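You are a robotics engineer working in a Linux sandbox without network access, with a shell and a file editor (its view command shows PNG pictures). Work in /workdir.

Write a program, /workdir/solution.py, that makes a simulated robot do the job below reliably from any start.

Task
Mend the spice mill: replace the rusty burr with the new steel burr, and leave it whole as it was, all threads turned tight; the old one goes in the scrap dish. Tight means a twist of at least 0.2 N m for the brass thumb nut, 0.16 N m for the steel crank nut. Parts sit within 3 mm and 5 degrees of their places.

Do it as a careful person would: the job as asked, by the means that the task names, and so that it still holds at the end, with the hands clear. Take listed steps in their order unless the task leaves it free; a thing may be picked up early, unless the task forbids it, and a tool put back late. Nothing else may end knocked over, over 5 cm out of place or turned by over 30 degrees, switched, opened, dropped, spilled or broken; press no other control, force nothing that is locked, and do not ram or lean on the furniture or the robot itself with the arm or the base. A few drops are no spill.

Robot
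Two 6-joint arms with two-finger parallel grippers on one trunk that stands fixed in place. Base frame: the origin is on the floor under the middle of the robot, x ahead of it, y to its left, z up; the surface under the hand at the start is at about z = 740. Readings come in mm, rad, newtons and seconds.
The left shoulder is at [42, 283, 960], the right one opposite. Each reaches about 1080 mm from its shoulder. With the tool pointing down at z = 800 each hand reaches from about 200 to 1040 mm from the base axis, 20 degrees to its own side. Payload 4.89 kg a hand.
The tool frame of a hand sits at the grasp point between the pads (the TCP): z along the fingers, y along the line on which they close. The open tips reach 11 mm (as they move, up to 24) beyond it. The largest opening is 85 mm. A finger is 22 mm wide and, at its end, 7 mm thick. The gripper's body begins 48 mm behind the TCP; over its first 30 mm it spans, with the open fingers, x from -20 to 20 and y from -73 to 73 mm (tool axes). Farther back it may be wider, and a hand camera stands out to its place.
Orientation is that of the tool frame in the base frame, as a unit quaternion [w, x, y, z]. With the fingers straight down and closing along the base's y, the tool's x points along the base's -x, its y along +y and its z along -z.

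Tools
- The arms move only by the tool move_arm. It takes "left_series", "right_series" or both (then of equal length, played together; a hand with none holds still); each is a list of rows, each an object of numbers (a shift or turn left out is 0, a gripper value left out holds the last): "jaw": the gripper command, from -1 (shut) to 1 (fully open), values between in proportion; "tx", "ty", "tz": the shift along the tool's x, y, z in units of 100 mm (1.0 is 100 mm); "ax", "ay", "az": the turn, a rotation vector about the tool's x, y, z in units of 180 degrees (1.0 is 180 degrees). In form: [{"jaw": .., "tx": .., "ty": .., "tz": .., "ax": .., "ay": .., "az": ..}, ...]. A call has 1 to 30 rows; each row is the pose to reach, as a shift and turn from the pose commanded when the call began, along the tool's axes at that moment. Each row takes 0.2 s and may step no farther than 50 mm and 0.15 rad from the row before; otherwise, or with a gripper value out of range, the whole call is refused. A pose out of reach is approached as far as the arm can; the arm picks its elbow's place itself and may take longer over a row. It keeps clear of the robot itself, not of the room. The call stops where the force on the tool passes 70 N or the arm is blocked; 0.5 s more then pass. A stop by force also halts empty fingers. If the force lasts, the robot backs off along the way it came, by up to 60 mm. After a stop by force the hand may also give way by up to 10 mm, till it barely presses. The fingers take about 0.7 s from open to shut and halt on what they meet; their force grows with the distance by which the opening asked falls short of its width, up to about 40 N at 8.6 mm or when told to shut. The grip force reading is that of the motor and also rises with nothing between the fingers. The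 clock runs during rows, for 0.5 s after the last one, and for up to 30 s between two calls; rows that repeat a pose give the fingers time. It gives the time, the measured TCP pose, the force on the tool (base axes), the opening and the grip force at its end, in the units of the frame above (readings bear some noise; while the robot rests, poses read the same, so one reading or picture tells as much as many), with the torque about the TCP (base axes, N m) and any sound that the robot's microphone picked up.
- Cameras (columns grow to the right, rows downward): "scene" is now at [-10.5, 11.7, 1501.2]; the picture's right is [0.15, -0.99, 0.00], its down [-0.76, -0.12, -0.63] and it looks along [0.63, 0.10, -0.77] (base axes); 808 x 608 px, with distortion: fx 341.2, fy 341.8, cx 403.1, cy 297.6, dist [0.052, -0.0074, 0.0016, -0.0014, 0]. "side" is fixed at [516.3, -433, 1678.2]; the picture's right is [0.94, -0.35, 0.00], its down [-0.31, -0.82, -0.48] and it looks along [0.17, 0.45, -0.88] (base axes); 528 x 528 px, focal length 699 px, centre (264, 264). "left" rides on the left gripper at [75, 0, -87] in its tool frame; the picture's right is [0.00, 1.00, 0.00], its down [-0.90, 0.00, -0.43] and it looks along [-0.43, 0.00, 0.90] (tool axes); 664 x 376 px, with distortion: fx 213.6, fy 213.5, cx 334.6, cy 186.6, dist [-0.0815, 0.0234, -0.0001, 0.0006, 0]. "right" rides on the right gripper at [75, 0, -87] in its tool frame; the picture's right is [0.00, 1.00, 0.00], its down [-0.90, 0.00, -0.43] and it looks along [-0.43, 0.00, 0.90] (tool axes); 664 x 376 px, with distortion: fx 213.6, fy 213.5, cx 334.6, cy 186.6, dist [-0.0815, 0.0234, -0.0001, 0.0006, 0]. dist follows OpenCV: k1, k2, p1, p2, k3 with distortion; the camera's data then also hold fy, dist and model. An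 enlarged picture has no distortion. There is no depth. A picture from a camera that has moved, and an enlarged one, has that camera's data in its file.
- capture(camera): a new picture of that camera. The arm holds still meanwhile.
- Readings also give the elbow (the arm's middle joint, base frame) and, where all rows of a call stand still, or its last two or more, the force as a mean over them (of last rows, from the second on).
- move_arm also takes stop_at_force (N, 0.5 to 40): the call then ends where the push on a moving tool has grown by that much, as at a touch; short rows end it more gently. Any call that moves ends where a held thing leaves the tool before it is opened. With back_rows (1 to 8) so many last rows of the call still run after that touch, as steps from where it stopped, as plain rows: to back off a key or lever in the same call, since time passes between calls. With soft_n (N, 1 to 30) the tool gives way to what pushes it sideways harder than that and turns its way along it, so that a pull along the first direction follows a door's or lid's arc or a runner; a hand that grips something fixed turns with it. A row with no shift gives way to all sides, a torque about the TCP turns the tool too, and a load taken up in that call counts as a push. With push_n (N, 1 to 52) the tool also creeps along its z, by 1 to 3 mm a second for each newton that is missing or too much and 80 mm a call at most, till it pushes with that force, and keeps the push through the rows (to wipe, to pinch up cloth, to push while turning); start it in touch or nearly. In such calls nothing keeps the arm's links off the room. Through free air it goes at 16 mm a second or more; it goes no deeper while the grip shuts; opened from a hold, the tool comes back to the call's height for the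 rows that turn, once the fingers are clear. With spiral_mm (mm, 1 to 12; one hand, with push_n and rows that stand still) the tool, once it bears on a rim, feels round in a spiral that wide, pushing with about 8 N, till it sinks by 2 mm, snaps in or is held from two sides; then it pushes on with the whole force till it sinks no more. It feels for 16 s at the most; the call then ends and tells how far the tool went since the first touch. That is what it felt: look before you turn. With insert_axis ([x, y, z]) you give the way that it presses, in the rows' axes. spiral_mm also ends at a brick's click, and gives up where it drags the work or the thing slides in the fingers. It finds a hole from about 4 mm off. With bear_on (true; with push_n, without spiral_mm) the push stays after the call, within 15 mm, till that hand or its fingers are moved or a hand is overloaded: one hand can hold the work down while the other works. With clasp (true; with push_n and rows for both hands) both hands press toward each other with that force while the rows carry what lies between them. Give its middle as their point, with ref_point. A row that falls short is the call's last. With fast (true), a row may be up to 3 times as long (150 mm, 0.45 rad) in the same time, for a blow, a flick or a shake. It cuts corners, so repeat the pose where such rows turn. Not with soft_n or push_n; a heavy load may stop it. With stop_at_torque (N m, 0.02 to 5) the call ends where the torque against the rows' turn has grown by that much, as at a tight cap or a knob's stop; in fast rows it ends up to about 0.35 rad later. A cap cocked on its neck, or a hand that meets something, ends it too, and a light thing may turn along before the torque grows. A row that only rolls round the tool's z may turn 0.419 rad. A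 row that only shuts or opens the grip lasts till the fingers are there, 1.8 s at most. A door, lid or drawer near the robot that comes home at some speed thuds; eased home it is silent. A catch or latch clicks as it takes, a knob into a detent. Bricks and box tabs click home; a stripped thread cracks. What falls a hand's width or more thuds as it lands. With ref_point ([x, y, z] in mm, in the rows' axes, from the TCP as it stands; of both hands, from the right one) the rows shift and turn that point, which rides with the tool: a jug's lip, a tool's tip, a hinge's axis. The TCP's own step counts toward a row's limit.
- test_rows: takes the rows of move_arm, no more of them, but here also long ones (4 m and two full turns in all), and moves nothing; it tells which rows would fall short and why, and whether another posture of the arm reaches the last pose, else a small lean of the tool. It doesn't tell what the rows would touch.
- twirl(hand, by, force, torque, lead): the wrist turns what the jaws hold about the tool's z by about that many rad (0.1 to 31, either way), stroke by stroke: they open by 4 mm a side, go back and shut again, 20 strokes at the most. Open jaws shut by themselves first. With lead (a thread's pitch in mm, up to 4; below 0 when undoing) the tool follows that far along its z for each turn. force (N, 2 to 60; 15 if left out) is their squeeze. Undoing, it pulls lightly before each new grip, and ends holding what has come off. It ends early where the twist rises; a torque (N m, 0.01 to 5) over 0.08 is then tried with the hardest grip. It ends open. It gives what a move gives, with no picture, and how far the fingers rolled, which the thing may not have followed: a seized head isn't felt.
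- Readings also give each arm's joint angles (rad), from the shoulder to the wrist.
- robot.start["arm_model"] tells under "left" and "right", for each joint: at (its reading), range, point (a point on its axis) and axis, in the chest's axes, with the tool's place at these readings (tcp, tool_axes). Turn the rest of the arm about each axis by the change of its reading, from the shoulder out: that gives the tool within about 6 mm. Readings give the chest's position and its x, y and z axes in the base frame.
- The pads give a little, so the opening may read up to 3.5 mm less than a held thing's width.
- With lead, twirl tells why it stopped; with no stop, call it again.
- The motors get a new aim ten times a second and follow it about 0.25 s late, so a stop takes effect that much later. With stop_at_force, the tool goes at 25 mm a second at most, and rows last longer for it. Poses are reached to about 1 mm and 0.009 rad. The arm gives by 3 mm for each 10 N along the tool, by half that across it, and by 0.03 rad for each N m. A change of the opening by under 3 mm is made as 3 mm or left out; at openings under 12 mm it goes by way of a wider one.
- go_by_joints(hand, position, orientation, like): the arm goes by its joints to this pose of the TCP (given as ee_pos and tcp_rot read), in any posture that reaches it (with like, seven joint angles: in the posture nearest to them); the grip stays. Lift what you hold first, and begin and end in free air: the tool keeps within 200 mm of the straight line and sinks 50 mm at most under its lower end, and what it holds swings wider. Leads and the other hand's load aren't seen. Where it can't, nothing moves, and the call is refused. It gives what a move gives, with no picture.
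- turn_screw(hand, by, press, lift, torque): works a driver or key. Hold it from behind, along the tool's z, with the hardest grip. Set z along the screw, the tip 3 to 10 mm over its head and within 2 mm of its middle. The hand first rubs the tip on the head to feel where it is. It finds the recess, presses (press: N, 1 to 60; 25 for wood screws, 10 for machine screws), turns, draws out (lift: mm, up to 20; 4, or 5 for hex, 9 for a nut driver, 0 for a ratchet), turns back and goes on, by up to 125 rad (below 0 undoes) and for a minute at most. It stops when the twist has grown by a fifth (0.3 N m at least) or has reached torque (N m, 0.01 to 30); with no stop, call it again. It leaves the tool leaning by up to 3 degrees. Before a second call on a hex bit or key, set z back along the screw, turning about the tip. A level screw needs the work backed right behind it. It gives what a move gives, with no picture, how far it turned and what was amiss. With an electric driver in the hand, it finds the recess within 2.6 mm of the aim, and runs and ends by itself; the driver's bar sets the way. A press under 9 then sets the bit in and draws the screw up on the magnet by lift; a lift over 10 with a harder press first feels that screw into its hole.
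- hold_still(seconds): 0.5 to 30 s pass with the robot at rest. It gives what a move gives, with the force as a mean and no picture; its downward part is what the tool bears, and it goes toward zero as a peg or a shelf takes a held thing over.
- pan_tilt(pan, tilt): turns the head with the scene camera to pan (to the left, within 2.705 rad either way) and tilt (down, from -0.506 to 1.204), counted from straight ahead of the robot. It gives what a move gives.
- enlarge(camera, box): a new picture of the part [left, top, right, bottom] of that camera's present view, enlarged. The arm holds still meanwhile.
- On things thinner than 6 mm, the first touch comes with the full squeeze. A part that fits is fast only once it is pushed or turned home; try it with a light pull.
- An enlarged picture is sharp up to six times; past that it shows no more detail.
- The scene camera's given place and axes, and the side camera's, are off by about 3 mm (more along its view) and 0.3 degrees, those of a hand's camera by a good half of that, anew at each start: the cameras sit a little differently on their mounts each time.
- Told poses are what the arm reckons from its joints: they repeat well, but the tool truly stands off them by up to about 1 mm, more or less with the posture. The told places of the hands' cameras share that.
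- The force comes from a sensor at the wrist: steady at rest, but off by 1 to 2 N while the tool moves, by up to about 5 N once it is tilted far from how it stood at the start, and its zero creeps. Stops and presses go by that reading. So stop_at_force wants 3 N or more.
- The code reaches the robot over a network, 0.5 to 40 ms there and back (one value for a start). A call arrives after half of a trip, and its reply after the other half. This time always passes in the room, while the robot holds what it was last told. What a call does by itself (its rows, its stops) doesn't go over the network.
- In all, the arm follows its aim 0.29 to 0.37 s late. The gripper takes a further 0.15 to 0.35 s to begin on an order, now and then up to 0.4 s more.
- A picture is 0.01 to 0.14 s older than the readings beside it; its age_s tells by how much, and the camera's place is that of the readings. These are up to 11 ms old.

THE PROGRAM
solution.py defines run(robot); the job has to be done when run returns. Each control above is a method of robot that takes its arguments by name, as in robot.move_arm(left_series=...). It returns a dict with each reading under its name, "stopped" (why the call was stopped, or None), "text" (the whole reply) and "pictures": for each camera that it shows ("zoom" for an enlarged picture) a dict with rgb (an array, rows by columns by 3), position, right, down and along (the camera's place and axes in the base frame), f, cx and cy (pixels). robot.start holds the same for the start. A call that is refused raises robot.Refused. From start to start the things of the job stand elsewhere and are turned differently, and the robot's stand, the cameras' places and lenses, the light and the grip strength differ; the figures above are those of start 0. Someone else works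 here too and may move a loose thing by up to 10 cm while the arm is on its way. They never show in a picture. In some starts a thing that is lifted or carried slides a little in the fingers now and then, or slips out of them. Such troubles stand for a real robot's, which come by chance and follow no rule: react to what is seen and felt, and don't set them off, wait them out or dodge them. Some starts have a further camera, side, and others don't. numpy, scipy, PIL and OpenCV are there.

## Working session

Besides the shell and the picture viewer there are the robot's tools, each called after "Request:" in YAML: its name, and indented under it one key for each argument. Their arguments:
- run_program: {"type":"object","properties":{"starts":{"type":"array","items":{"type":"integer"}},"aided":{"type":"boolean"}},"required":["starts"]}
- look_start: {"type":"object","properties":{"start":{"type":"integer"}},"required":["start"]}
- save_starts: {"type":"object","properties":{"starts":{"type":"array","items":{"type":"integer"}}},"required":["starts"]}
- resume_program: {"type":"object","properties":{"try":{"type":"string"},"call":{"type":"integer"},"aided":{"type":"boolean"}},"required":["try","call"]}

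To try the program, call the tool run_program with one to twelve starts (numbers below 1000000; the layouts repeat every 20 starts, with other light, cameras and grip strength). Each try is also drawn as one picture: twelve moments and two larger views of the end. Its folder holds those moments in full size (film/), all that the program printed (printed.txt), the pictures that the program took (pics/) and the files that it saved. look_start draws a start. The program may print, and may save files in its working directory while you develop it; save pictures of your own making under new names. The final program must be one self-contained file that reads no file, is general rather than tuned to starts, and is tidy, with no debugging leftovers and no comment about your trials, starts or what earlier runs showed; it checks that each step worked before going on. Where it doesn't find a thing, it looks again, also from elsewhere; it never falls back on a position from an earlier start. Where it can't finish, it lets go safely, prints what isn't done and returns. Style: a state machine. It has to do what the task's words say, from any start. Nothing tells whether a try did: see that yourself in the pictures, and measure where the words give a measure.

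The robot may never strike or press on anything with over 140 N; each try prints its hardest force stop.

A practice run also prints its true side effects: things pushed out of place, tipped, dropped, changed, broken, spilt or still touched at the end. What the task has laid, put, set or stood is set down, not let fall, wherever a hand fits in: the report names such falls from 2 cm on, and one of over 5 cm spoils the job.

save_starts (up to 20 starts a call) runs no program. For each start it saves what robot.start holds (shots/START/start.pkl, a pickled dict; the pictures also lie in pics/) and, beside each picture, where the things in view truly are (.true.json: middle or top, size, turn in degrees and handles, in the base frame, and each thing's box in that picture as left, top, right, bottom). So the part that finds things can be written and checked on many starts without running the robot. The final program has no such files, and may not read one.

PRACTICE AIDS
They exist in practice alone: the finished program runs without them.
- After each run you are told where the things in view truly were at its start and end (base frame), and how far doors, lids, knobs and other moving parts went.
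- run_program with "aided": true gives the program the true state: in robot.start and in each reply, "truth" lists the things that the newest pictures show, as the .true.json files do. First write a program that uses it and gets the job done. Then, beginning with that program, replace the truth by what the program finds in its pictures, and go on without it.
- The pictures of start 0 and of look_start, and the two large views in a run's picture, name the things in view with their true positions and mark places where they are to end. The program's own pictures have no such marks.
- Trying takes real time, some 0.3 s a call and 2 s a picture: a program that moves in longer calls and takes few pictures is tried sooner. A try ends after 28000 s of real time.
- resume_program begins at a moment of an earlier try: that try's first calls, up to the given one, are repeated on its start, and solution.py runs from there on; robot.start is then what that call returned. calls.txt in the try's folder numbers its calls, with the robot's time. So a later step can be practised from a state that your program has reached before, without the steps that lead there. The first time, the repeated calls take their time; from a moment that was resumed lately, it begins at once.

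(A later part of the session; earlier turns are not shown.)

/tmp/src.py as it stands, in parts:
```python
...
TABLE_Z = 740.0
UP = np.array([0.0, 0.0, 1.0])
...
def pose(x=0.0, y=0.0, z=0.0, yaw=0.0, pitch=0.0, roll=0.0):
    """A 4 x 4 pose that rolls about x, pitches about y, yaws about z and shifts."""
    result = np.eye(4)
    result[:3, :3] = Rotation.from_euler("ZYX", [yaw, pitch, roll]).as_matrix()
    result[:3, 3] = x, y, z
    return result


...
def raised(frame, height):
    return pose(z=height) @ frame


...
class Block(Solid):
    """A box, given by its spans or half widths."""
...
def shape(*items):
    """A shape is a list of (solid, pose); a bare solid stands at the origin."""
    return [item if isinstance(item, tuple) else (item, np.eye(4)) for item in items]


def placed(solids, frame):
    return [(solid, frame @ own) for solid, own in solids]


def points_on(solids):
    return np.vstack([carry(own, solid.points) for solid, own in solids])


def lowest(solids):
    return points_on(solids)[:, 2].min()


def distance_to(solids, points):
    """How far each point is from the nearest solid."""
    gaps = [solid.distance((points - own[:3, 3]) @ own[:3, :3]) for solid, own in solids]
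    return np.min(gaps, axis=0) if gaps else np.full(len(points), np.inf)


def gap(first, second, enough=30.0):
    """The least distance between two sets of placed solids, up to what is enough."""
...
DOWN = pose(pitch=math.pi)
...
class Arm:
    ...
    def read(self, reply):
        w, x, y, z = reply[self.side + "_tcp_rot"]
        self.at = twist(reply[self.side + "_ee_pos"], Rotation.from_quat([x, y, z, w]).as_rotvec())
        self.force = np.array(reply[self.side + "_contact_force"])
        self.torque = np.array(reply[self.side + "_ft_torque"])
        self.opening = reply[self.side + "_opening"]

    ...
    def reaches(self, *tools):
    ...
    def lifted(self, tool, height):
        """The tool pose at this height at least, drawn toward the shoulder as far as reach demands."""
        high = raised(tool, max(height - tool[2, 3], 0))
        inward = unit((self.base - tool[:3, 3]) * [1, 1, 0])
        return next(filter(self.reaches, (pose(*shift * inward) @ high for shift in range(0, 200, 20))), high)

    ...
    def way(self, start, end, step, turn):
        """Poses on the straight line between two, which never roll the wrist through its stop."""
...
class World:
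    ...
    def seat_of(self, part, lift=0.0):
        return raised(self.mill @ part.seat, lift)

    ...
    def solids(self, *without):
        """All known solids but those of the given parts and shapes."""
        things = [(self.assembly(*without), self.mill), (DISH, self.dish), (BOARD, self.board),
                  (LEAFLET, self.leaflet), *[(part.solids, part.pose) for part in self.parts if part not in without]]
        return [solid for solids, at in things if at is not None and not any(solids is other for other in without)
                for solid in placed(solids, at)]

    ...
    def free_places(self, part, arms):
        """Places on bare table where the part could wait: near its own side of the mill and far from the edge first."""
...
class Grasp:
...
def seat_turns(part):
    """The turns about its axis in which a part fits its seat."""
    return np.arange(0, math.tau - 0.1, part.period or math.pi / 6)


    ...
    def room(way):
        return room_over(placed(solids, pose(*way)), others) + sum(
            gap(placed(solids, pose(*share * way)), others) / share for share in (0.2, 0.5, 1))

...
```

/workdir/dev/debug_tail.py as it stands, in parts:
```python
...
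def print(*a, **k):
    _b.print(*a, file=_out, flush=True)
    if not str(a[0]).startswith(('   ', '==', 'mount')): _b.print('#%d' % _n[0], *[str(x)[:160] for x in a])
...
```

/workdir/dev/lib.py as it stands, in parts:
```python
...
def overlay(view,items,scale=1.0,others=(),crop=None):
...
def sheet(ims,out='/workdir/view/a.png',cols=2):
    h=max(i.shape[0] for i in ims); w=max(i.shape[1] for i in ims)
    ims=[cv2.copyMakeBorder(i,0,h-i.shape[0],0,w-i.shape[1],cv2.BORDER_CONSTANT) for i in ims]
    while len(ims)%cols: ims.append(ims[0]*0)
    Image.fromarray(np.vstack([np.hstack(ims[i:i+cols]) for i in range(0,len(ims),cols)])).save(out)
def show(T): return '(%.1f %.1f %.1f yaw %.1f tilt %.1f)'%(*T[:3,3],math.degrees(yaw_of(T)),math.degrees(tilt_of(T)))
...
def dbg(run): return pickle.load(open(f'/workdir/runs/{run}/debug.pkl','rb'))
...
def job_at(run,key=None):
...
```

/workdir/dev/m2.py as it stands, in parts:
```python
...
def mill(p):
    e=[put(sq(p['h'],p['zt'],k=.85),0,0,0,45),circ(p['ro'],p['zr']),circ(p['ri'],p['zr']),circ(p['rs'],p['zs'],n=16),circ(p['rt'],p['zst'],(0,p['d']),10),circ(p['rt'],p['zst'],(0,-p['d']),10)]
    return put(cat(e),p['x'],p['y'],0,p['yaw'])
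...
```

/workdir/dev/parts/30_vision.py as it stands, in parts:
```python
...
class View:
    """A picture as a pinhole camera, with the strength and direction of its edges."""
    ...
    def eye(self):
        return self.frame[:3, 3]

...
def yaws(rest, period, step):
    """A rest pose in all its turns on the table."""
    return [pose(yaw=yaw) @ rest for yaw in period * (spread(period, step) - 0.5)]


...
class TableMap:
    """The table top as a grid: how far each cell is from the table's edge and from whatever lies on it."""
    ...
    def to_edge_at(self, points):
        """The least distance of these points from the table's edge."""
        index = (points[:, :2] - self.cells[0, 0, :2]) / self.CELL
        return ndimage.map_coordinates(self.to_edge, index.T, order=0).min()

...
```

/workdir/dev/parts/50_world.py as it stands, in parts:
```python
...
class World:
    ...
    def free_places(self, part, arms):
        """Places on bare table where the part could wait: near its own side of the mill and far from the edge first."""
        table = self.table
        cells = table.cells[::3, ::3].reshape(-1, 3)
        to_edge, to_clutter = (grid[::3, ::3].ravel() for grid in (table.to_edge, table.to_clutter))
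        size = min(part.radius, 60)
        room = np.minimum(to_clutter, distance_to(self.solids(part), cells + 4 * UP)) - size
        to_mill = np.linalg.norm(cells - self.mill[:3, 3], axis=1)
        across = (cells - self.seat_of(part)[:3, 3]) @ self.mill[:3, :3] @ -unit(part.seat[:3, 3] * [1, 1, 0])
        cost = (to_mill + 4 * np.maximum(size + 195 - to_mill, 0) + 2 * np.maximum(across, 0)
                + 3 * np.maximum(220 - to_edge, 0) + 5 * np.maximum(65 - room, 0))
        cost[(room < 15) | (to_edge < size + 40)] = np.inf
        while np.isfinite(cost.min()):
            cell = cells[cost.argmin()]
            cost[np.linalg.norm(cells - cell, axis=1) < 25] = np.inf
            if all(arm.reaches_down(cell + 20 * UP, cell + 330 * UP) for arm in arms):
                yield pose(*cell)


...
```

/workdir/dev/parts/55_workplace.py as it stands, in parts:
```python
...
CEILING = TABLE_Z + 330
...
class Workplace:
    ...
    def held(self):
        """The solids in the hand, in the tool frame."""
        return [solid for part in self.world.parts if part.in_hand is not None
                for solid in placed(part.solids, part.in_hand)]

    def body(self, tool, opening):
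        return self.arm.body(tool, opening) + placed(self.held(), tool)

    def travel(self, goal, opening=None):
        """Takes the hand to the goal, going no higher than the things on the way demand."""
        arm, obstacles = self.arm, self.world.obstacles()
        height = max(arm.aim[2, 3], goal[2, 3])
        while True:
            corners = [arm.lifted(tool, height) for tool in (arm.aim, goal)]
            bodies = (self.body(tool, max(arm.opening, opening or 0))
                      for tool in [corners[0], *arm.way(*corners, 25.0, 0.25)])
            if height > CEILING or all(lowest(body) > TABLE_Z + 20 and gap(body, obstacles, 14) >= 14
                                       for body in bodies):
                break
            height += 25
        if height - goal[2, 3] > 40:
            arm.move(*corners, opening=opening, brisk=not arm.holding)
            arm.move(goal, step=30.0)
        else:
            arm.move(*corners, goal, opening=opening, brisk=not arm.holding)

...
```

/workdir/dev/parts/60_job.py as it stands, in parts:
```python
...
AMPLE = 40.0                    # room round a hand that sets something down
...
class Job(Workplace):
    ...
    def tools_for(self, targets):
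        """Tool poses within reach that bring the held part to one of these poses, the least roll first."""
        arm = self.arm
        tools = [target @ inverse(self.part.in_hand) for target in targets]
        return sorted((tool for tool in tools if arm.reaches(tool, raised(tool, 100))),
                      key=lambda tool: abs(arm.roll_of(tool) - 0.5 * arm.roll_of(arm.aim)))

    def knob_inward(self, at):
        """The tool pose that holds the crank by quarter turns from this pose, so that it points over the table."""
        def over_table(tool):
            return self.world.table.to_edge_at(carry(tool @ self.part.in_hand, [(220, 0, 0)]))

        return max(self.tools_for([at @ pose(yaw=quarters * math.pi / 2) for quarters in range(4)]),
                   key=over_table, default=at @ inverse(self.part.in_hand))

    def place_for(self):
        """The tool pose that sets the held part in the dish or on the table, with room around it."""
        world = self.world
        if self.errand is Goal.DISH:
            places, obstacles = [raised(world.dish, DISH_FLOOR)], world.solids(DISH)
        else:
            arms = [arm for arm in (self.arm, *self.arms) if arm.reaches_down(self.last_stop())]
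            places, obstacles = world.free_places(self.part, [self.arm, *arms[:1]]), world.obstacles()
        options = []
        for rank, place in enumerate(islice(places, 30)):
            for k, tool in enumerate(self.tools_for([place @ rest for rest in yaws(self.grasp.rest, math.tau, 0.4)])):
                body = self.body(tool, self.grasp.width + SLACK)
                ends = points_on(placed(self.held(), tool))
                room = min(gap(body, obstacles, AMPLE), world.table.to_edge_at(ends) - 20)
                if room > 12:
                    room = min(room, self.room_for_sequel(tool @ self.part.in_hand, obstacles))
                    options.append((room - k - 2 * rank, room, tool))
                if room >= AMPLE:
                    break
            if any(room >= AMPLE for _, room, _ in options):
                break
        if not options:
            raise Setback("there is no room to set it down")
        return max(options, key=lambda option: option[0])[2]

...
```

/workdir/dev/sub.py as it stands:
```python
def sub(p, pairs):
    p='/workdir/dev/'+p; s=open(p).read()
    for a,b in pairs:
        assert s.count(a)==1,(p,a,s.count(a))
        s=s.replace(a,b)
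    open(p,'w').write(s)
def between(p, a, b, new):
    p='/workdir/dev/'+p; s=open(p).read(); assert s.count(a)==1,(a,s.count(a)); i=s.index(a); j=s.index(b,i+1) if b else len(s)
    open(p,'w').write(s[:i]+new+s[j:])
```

```bash
cd /workdir && cat > /tmp/e8.py <<'EOF'
exec(open('/workdir/dev/sub.py').read())
between('parts/55_workplace.py', '    def travel(self', '        if height - goal[2, 3] > 40:', '''    def is_clear(self, corners, opening, room):
        """Whether the hand and what it holds have this much room on the way through these poses."""
        arm, obstacles = self.arm, self.world.obstacles()
        tools = [corners[0], *(tool for leg in zip(corners, corners[1:]) for tool in arm.way(*leg, 25.0, 0.25))]
        bodies = (self.body(tool, opening) for tool in tools)
        return all(lowest(body) > TABLE_Z + 20 and gap(body, obstacles, room) >= room for body in bodies)

    def low_way(self, high, over, low):
        """Corners between a high pose and a low one, which keep down for as much of the way as has room."""
        for tool in self.arm.way(high, over, 30.0, 0.5)[:-1]:
            down = raised(tool, low[2, 3] - tool[2, 3])
            if self.arm.reaches(down) and self.is_clear([tool, down, low], self.arm.opening, 25):
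                return [high, tool, down]
        return [high, over]

    def travel(self, goal, opening=None):
        """Takes the hand to the goal, going no higher than the things on the way demand."""
        arm = self.arm
        height = max(arm.aim[2, 3], goal[2, 3])
        while True:
            corners = [arm.lifted(tool, height) for tool in (arm.aim, goal)]
            if height > CEILING or self.is_clear(corners, max(arm.opening, opening or 0), 14):
                break
            height += 25
        if arm.holding and arm.aim[2, 3] > goal[2, 3] + 40:
            corners = self.low_way(*corners, goal)
        elif arm.holding and goal[2, 3] > arm.aim[2, 3] + 40:
            corners = self.low_way(*corners[::-1], arm.aim)[::-1]
''')
sub('parts/55_workplace.py', [("        if height - goal[2, 3] > 40:", "        if corners[-1][2, 3] - goal[2, 3] > 40:")])
sub('parts/60_job.py', [("enumerate(islice(places, 30)):", "enumerate(islice(places, 200)):"),
("            if any(room >= AMPLE for _, room, _ in options):", "            if any(room >= AMPLE or rank > 30 for _, room, _ in options):")])
EOF
python3 /tmp/e8.py; cat > /tmp/v.py <<'EOF'
exec(open('/workdir/dev/lib.py').read())
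job=job_at('036_start54',(92,'SET_DOWN')); w=job.world; arm=job.arm
print([show(p) for p in islice(w.free_places(job.part,[arm]),3)], len(w.table.clutter))
t=time.time(); p=job.place_for(); print(show(p@DOWN),time.time()-t)
def mv(*c,**k): print('   ',' '.join(str(x[:3,3].round().astype(int)) for x in c))
for run in ('036_start53','036_start60'):
  d=dbg(run)
  for k in [k for k in d['states'] if k[1] in('SET_DOWN','FIT_IN')]:
    job=job_at(run,k); w=job.world; arm=job.arm; part=job.part; arm.move=mv; arm.opening=part.width; t=time.time()
    if k[1]=='SET_DOWN': goal=raised(job.place_for(),45)
    else:
        seat=w.seat_of(part,part.turns); tools=job.tools_for([seat@pose(yaw=a) for a in seat_turns(part)]); goal=raised(job.knob_inward(seat) if part is w.crank else tools[0],TABLE_Z+part.peg_top-seat[2,3]+22)
    if run[-1]=='3': print(k[1],part.name[:7],arm.aim[:3,3].round().astype(int),end=''); job.travel(goal)
EOF
python3 /tmp/v.py | sed 's/  */ /g'
```

```text
['(445.0 450.0 740.0 yaw 0.0 tilt 0.0)', '(445.0 420.0 740.0 yaw 0.0 tilt 0.0)', '(460.0 480.0 740.0 yaw 0.0 tilt 0.0)'] 1
(520.1 90.2 766.5 yaw 56.2 tilt 0.0) 17.07315444946289
SET_DOWN steel c [367 78 984] [367 78 984] [516 19 984] [516 19 812] [565 0 812]
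SET_DOWN crank [367 78 975] [367 78 975] [ 400 -267 975] [ 400 -267 811] [ 408 -353 811]
SET_DOWN brass t [355 159 909] [355 159 909] [492 189 909] [492 189 812] [520 195 812]
SET_DOWN brass t [380 -3 909] [380 -3 909] [541 -68 909] [541 -68 812] [595 -90 812]
SET_DOWN brass t [595 -90 812] [595 -90 816] [595 -91 816] [595 -91 816]
SET_DOWN hopper [ 367 78 1019] [ 367 78 1044] [ 637 427 1044] [637 427 854] [655 450 854]
SET_DOWN rusty b [ 367 79 1017] [ 367 79 1017] [ 462 -107 1017] [ 462 -107 855] [ 476 -133 855]
FIT_IN steel b [491 377 844] [ 491 377 1021] [ 368 79 1021] [ 368 79 1021]
FIT_IN hopper [656 451 838] [638 428 838] [ 638 428 1049] [ 368 78 1049] [ 368 78 1024]
FIT_IN brass t [593 -89 797] [567 -78 797] [567 -78 931] [380 -3 931] [380 -3 906]
FIT_IN brass t [519 196 797] [492 190 797] [492 190 930] [355 160 930] [355 160 905]
FIT_IN crank [ 407 -352 795] [ 399 -266 795] [ 399 -266 980] [367 78 980] [367 78 980]
FIT_IN steel c [564 0 796] [539 10 796] [539 10 981] [367 79 981] [367 79 981]
```

```bash
cd /workdir && cat > /tmp/e9.py <<'EOF'
exec(open('/workdir/dev/sub.py').read())
between('parts/55_workplace.py', '    def is_clear(self', '        if corners[-1][2, 3] - goal[2, 3] > 40:', '''    def travel(self, goal, opening=None):
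        """Takes the hand to the goal, going no higher than the things on the way demand."""
        arm, obstacles = self.arm, self.world.obstacles()
        height = max(arm.aim[2, 3], goal[2, 3])
        while True:
            corners = [arm.lifted(tool, height) for tool in (arm.aim, goal)]
            bodies = (self.body(tool, max(arm.opening, opening or 0))
                      for tool in [corners[0], *arm.way(*corners, 25.0, 0.25)])
            if height > CEILING or all(lowest(body) > TABLE_Z + 20 and gap(body, obstacles, 14) >= 14
                                       for body in bodies):
                break
            height += 25
''')
sub('parts/55_workplace.py', [("        if corners[-1][2, 3] - goal[2, 3] > 40:", "        if height - goal[2, 3] > 40:")])
EOF
python3 /tmp/e9.py; cat > /tmp/v.py <<'EOF'
exec(open('/workdir/dev/lib.py').read())
job=job_at('036_start54',(92,'SET_DOWN')); w=job.world; arm=job.arm
print([(b.low,b.high) for b,_ in w.table.clutter], show(w.new_burr.pose), show(w.board))
p=next(w.free_places(job.part,[arm]))
for tool in job.tools_for([p@r for r in yaws(job.grasp.rest,math.tau,0.4)])[:3]:
    body=job.body(tool,41); print(show(tool@DOWN), gap(body,w.solids(),40), gap(body,w.table.clutter,40), w.table.to_edge_at(points_on(placed(job.held(),tool))))
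EOF
python3 /tmp/v.py; sed -n '/^class TableMap/,$p' dev/parts/30_vision.py
```

```text
[(array([240., 345., 740.]), array([880., 810., 830.]))] (557.2 327.4 748.0 yaw 59.9 tilt 0.0) (528.7 304.8 740.0 yaw -77.8 tilt 0.0)
(444.9 450.3 766.5 yaw 101.3 tilt 0.0) 40.0 -43.91388888888889 203.9607805437114
(444.9 450.2 766.5 yaw 123.7 tilt 0.0) 40.0 -43.91388888888889 205.0
(445.1 450.3 766.5 yaw 78.8 tilt 0.0) 40.0 -43.91388888888889 203.9607805437114
class TableMap:
    """The table top as a grid: how far each cell is from the table's edge and from whatever lies on it."""

    CELL = 5.0

    def __init__(self, view, centre, solids):
        grid = np.mgrid[100:1300:self.CELL, -900:1100:self.CELL]
        self.cells = np.dstack([grid[0], grid[1], np.full(grid[0].shape, TABLE_Z)])
        pixels = view.pixels(self.cells)
        colour = np.log(sample(cv2.GaussianBlur(view.rgb, (0, 0), 1.0), pixels) + 10.0)
        covered = hidden(solids, self.cells.reshape(-1, 3) + UP, view.eye).reshape(grid[0].shape)
        covered = ndimage.binary_dilation(covered, iterations=3)
        near = np.linalg.norm(self.cells - centre, axis=2) < 260
        self.wood = np.median(colour[near & ~covered & view.shows(pixels)], axis=0)
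        offset = colour - self.wood
        wooden = (np.abs(offset[..., 0] - offset[..., 2]) < 0.2) & (np.abs(offset[..., 1]) < 0.4)
        patches, _ = ndimage.label(ndimage.binary_opening(wooden & ~covered, np.ones((15, 15))))
        top = np.isin(patches, patches[near & (patches > 0)]) | (near & covered)
        corners = cv2.boxPoints(cv2.minAreaRect(np.argwhere(top)[:, ::-1].astype("f")))
        on_table = cv2.fillConvexPoly(np.zeros(top.shape, np.uint8), np.round(corners).astype(np.int32), 1)
        self.to_edge = ndimage.distance_transform_edt(on_table) * self.CELL
        low, high = self.cells[on_table > 0].min(0), self.cells[on_table > 0].max(0)
        self.area = low[0], high[0], low[1], high[1]

        clutter = ndimage.binary_opening(~wooden & ~covered & (self.to_edge > 15), iterations=2)
        self.to_clutter = ndimage.distance_transform_edt(~clutter) * self.CELL
        heaps = [self.cells[box] for box in ndimage.find_objects(ndimage.label(clutter)[0])]
        self.clutter = shape(*[Block((heap[0, 0, 0], heap[-1, 0, 0]), (heap[0, 0, 1], heap[0, -1, 1]),
                                     (TABLE_Z, TABLE_Z + 90)) for heap in heaps if min(heap.shape[:2]) > 12])

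    def to_edge_at(self, points):
        """The least distance of these points from the table's edge."""
        index = (points[:, :2] - self.cells[0, 0, :2]) / self.CELL
        return ndimage.map_coordinates(self.to_edge, index.T, order=0).min()

    def avoid(self, point):
        """Notes that something lies at this point."""
        self.to_clutter = np.minimum(self.to_clutter, np.linalg.norm((self.cells - point)[..., :2], axis=2) - 50)
```

```bash
cd /workdir && cat > /tmp/e10.py <<'EOF'
exec(open('/workdir/dev/sub.py').read())
between('parts/30_vision.py', '        heaps = [self.cells[box] for box', '    def to_edge_at', '''        heaps = ndimage.binary_opening(clutter, np.ones((9, 9)))
        heaps[::24] = heaps[:, ::24] = False        # small boxes follow a heap's outline closely
        boxes = [self.cells[box] for box in ndimage.find_objects(ndimage.label(heaps)[0])]
        self.clutter = shape(*[Block((box[0, 0, 0], box[-1, 0, 0]), (box[0, 0, 1], box[0, -1, 1]),
                                     (TABLE_Z, TABLE_Z + 90)) for box in boxes])

''')
sub('parts/50_world.py', [("distance_to(self.solids(part), cells + 4 * UP)) - size", "distance_to(self.obstacles(part), cells + 4 * UP)) - size"),
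('"""Places on bare table where the part could wait: near its own side of the mill and far from the edge first."""', '"""Places on bare table where the part could wait: near its side of the mill and far from the edge first."""')])
EOF
python3 /tmp/e10.py; cat > /tmp/v.py <<'EOF'
exec(open('/workdir/dev/lib.py').read())
ims=[]
for st in (54,58,59,53):
    run='036_start%d'%st; d=dbg(run); job=job_at(run,[k for k in d['states'] if k[1]=='APPROACH'][0]); w=job.world
    v=View(d['start']['pictures']['scene']); w.table=TableMap(v,w.mill[:3,3],w.solids()); print(len(w.table.clutter),end=' ')
    flat=[(Block((b.low[0],b.high[0]),(b.low[1],b.high[1]),(740,740.1)),np.eye(4)) for b,_ in w.table.clutter]
    ims.append(overlay(v,[flat] if flat else [],1.0)[150:480,60:660])
sheet(ims)
EOF
python3 /tmp/v.py
```

```text
21 11 10 11 
```

View /workdir/view/a.png

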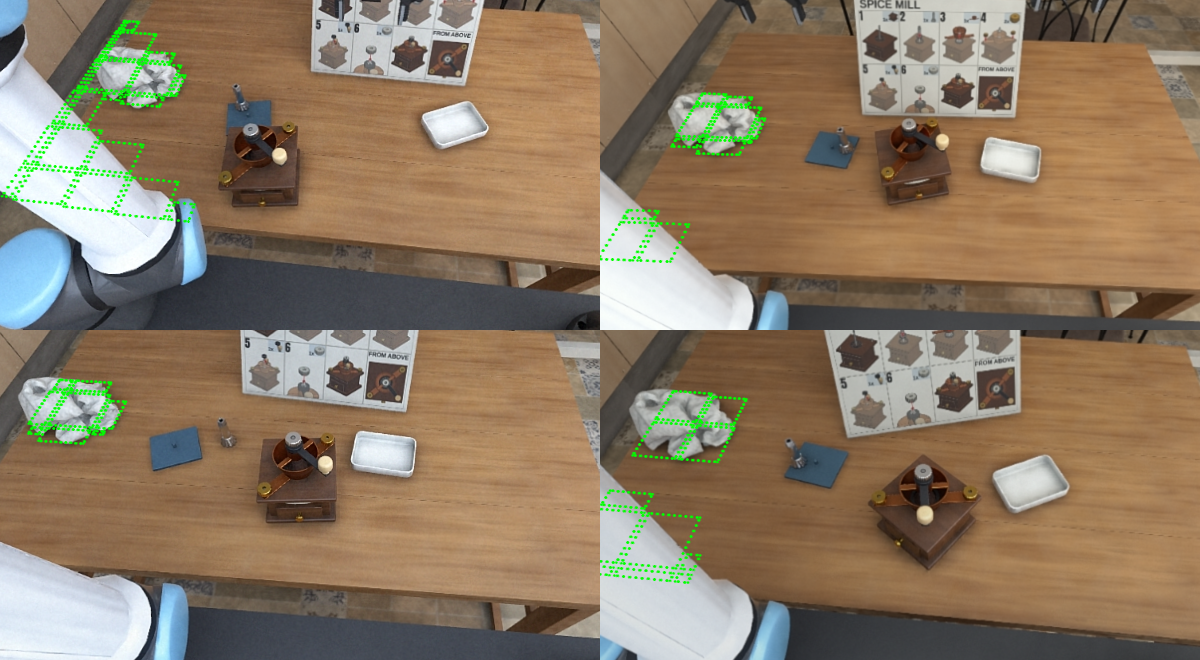

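```bash
cd /workdir && cat dev/build.sh && wc -l dev/parts/*.py && cat dev/debug_tail.py
```

```text
#!/bin/bash
# build.sh [final | extra python line for the debug tail]
cd /workdir
if [ "$1" == final ]; then cat dev/parts/*.py > solution.py; else cat dev/parts/*.py dev/debug_tail.py > solution.py; echo "$1" >> solution.py; fi
python3 -c "import ast;ast.parse(open('/workdir/solution.py').read())" && wc -l solution.py
  236 dev/parts/10_geometry.py
   78 dev/parts/20_models.py
  314 dev/parts/30_vision.py
  229 dev/parts/40_arm.py
  324 dev/parts/50_world.py
  350 dev/parts/55_workplace.py
  567 dev/parts/60_job.py
 2098 total


# ======================= DEBUG TAIL (development only)
import time as _time, pickle as _pickle, traceback as _tb, sys as _sys
np.set_printoptions(suppress=True, linewidth=220, precision=2)
_clock = [0.0]; _n = [0]
import builtins as _b
_out = open('debug.txt', 'w')
def print(*a, **k):
    _b.print(*a, file=_out, flush=True)
    if not str(a[0]).startswith(('   ', '==', 'mount')): _b.print('#%d' % _n[0], *[str(x)[:160] for x in a])
def _show(T): return 'None' if T is None else '(%.1f %.1f %.1f y%.1f t%.1f)' % (*T[:3, 3], math.degrees(yaw_of(T)), math.degrees(tilt_of(T)))
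def _name(solids):
    for k in ('MILL','BURR','HOPPER','CRANK','STEEL_NUT','BRASS_NUT','DISH','BOARD','LEAFLET'):
        if solids[0][0] is globals()[k][0][0]: return k
_depth = [0]; _log = []
_fit0, _search0 = fit, search
def fit(solids, start, views, *a, **k):
    m = _fit0(solids, start, views, *a, **k)
    if not _depth[0]:
        d = m.pose[:3, 3] - start[:3, 3]
        print('   fit', _name(solids), _show(m.pose), 'sup %.2f/%.2f' % (m.support, m.weakest), 'd', d, 'dyaw %.1f' % math.degrees(wrap(yaw_of(m.pose) - yaw_of(start))), 'pics', [getattr(v, 'n', -1) for v in views])
        _log.append((_name(solids), start, m.pose, m.support, [getattr(v, 'n', -1) for v in views], [v.mount.copy() for v in views]))
    return m
def search(solids, rests, views, *a, **k):
    _depth[0] += 1; t = _time.process_time()
    try: ms = _search0(solids, rests, views, *a, **k)
    finally: _depth[0] -= 1
    if not _depth[0]: print('   search', _name(solids), '%.0fs' % (_time.process_time() - t), ['%s %.2f/%.2f' % (_show(m.pose), m.support, m.weakest) for m in ms[:3]], 'pics', [getattr(v, 'n', -1) for v in views])
    return ms
_look0, _play0 = Arm.look, Arm.play
def _look(self, *a, **k):
    v = _look0(self, *a, **k); v.n = _n[0]; _looks[_n[0]] = (self.side, self.at.copy(), self.opening); return v
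_is0 = Workplace.has_colour
def _is(self, part, at, views):
    r = _is0(self, part, at, views)
    c = colour_at(views, carry(at, ring(0, 0.3 * part.width, -8, 8).points + part.holds[0].centre))
    if 'burr' in part.name: print('   colour', part.name, _show(at), None if c is None else c - self.world.table.wood, r)
    return r
Workplace.has_colour = _is
_sp0 = Workplace.search_part
def _sp(self, part, views, *a):
    _depth[0] += 2; t = _time.process_time()
    try: ms = _sp0(self, part, views, *a)
    finally: _depth[0] -= 2
    print('   search_part', '%.0fs' % (_time.process_time() - t), ['%s %.2f/%.2f' % (_show(m.pose), m.support, m.weakest) for m in ms[:3]], 'pics', [getattr(v, 'n', -1) for v in views])
    return ms
Workplace.search_part = _sp
_ex0 = Workplace.examine
def _ex(self, part, guess):
    m = _ex0(self, part, guess); print('   examined', _show(guess), '->', _show(m.pose), '%.2f/%.2f' % (m.support, m.weakest)); return m
Workplace.examine = _ex
_cg0 = Job.choose_grasp
def _cg(self):
    _cg0(self); g = self.grasp; t = self.world.pose_of(self.part) @ g.tool
    print('   grasp', self.arm.side, self.errand.name, _show(t @ DOWN), 'w', g.width, 'rest tilt %.0f' % math.degrees(tilt_of(g.rest)), 'place lean %.0f' % math.degrees(tilt_of(g.rest @ g.tool @ DOWN)))
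Job.choose_grasp = _cg
_sh0 = Job.sight_held
def _sh(self, view):
    b = self.part.in_hand; _depth[0] += 1
    try: r = _sh0(self, view)
    finally: _depth[0] -= 1
    a = self.part.in_hand; c = a @ inverse(b)
    v = View.__new__(View); vars(v).update(vars(view)); v.screens = placed(gripper(self.arm.opening), self.arm.at)
    sup = _fit0(self.part.solids, self.arm.at @ a, [v], 1, (0.05,) * 3 + (0.001,) * 3).support
    print('   held', self.part.name, 'd', a[:3, 3] - b[:3, 3], 'turn', np.degrees(turn_of(c)), 'sup %.2f' % sup, 'pic', view.n, 'SLID' if r else '')
    return r
Job.sight_held = _sh
_looks = {}
_DROP = None; _rng = [None]; _left = [None]
_TRUE = {'steel crank nut': 'steel crank nut', 'brass thumb nut': 'brass thumb nut', 'crank': 'mill crank', 'hopper': 'copper hopper', 'rusty burr': 'rusty burr', 'steel burr': 'steel burr'}
_told = set()
_lo0 = Job.lift_off
def _lo(self, in_hand):
    _left[0] = None
    if _DROP:
        r = _rng[0]; on = apart(self.arm.at, self.world.mill) < 110
        key = (self.part.name, on)
        if r.random() < _DROP.get(self.part.name, _DROP['*']) * (1 if on else _DROP['table']) * (0.3 if key in _told else 1):
            _left[0] = r.uniform(15, 110) if r.random() < _DROP['early'] else r.uniform(110, 520); _told.add(key)
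    return _lo0(self, in_hand)
Job.lift_off = _lo
_hu0 = Workplace.hunt
def _hu(self, part):
    _seen.clear(); _seek[0] = _TRUE[part.name]; t = _clock[0]
    try: return _hu0(self, part)
    finally:
        _seek[0] = None
        print('   HUNT', part.name, '%.0fs' % (_clock[0] - t), 'on mill' if part.on_mill else _show(part.pose), 'middle', None if part.lost else part.middle(self.world.pose_of(part)).round(), 'mill', self.world.mill[:2, 3].round(), 'TRUE', list(_seen))
Workplace.hunt = _hu
_seen = {}; _seek = [None]
def _play(self, rows, end=None, **o):
    if self.holding and _left[0] is not None and not o and 'tx' in rows[0]:
        P = np.array([[0, 0, 0]] + [[r['tx'], r['ty'], r['tz']] for r in rows]) * 100; L = np.cumsum(np.linalg.norm(np.diff(P, axis=0), axis=1))
        if L[-1] > _left[0]:
            k = int(np.argmax(L > _left[0])); _left[0] = None; w = self.holding; self.holding = 0.0
            rows = [dict(r) for r in (rows + [rows[-1]] * 3)[:k + 3]]
            for r in rows[k:]: r['jaw'] = jaw_for(w + 7)
            _play0(self, rows); self.aim = self.at; _play0(self, [{'jaw': -1}])
            print('   DROP after %.0f mm' % L[k], _show(self.at @ DOWN), 'op', self.opening)
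            raise Slipped('forced drop')
        _left[0] -= L[-1]
    try: return _play0(self, rows, end, **o)
    finally:
        if o and 'fast' not in o or end is None or _last[0]['stopped'] or 'tx' not in rows[-1]:
            print('   #%d %.0fs %s' % (_n[0], _clock[0], self.side[0]), 'rows', len(rows), {k[:11]: v for k, v in o.items()} or '', _show(self.at @ DOWN), 'w %.2f' % self.roll_of(self.at), 'F', self.force, 'Tz %.2f' % self.torque[2], 'op', self.opening, (_last[0]['stopped'] or '')[11:75])
Arm.look, Arm.play = _look, _play
_last = [None]
class _Robot:
    def __init__(s, r): s._r = r; s.start = r.start; s.Refused = r.Refused
    def __getattr__(s, k):
        f = getattr(s._r, k)
        def g(**kw):
            _n[0] += 1
            o = f(**kw)
            if _seek[0] and o.get('truth'):
                for t in (o['truth']['things'] if isinstance(o['truth'], dict) else o['truth']):
                    if t['name'] == _seek[0]: _seen[(*[int(x) for x in t['centre']], 'y%d t%d' % (t['yaw'], t['tilt']))] = 1
            if 'clock' in o:
                _clock[0] = o['clock']; _last[0] = o
                for l in o['text'].split('\n'):
                    if any(w in l for w in ('sound', 'thud', 'click', 'crack', 'heard')): print('   SOUND', l[:200])
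            return o
        return g
_job = [None]
for _s in State:
    if hasattr(Job, _s.name.lower()):
        def _w(f, s):
            def g(self):
                print('== %s %s #%d %.0fs cpu %.0f' % (s.name, self.part.name, _n[0], _clock[0], _time.process_time()))
                _snap(self, s)
                if s.name in _STOP: return State.DONE
                try: return f(self)
                except (Setback, Impasse, self.robot.Refused): raise
                except Exception: print('CRASH', _tb.format_exc()[-150:]); _out.write(_tb.format_exc()); raise
            return g
        setattr(Job, _s.name.lower(), _w(getattr(Job, _s.name.lower()), _s))
_states = {}
def _snap(job, s):
    w = job.world
    _states[_n[0], s.name] = _pickle.dumps(dict(
        parts=[dict(seat=p.seat, on_mill=p.on_mill, pose=p.pose, in_hand=p.in_hand, settled=p.settled, lift=p.lift, last_seen=p.last_seen) for p in w.parts], grasp=job.grasp and (job.grasp.tool, vars(job.grasp.hold), job.grasp.rest), errand=job.errand.name,
        world=dict(mill=w.mill, dish=w.dish, board=w.board, leaflet=w.leaflet),
        arms=[dict(mount=a.mount, calibrated=a.calibrated, aim=a.aim, holding=a.holding) for a in job.arms], arm=job.arms.index(job.arm),
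        steps=[(w.parts.index(p), g.name) for p, g in job.steps], part=w.parts.index(job.part), goal=job.goal.name,
        extra={k: v for k, v in vars(job).items() if isinstance(v, (np.ndarray, bool, int, float, str))}))
_STOP = (); _RESUME = None
def run(robot):
    r = _Robot(robot); t = _time.time(); first = None
    if _RESUME:
        d = _pickle.load(open('/workdir/runs/%s/debug.pkl' % _RESUME[0], 'rb'))
        r.start = {**d['start'], **{k: v for k, v in robot.start.items() if k not in ('pictures', 'arm_model')}}
        if 'left_ee_pos' not in robot.start: r.start.update({k: v for k, v in robot.hold_still(seconds=0.5).items() if k != 'pictures'}); _n[0] += 1
    job = Job(r); w = job.world
    if _DROP: _rng[0] = np.random.default_rng([int(r.start['pictures']['scene']['rgb'].sum()), _DROP['seed']])
    if _RESUME:
        st = _pickle.loads(d['states'][_RESUME[1], _RESUME[2]]); _n[0] += _RESUME[1]
        for p, v in zip(w.parts, st['parts']): vars(p).update(v)
        vars(w).update(st['world']); w.table = TableMap.__new__(TableMap); vars(w.table).update(d['table']); w.table.clutter = shape(*[Block(*zip(l, h)) for l, h in w.table.clutter])
        for a, v in zip(job.arms, st['arms']): vars(a).update(v)
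        job.arm = job.arms[st['arm']]; job.steps = [(w.parts[i], Goal[g]) for i, g in st['steps']]
        job.part, job.goal = w.parts[st['part']], Goal[st['goal']]; vars(job).update(st['extra']); job.grasp = st['grasp'] and Grasp(st['grasp'][0], Hold(**st['grasp'][1]), st['grasp'][2]); job.errand = Goal[st['errand']]
        job.survey = lambda: State[_RESUME[3] if len(_RESUME) > 3 else _RESUME[2]]
    try: job.run()
    except Exception: print('CRASH', ); _b.print(_tb.format_exc()[-900:]); _out.write(_tb.format_exc())
    print('mount', [(a.mount[:3, 3], turn_of(a.mount) * 1000) for a in job.arms])
    print('END real %.0fs sim %.0fs' % (_time.time() - t, _clock[0]))
    start = {k: v for k, v in r.start.items() if k != 'truth'}
    _pickle.dump(dict(log=_log, looks=_looks, states=_states, table={**vars(w.table), 'clutter': [(b.low, b.high) for b, _ in w.table.clutter]} if w.table else None, start=start), open('debug.pkl', 'wb'))
```

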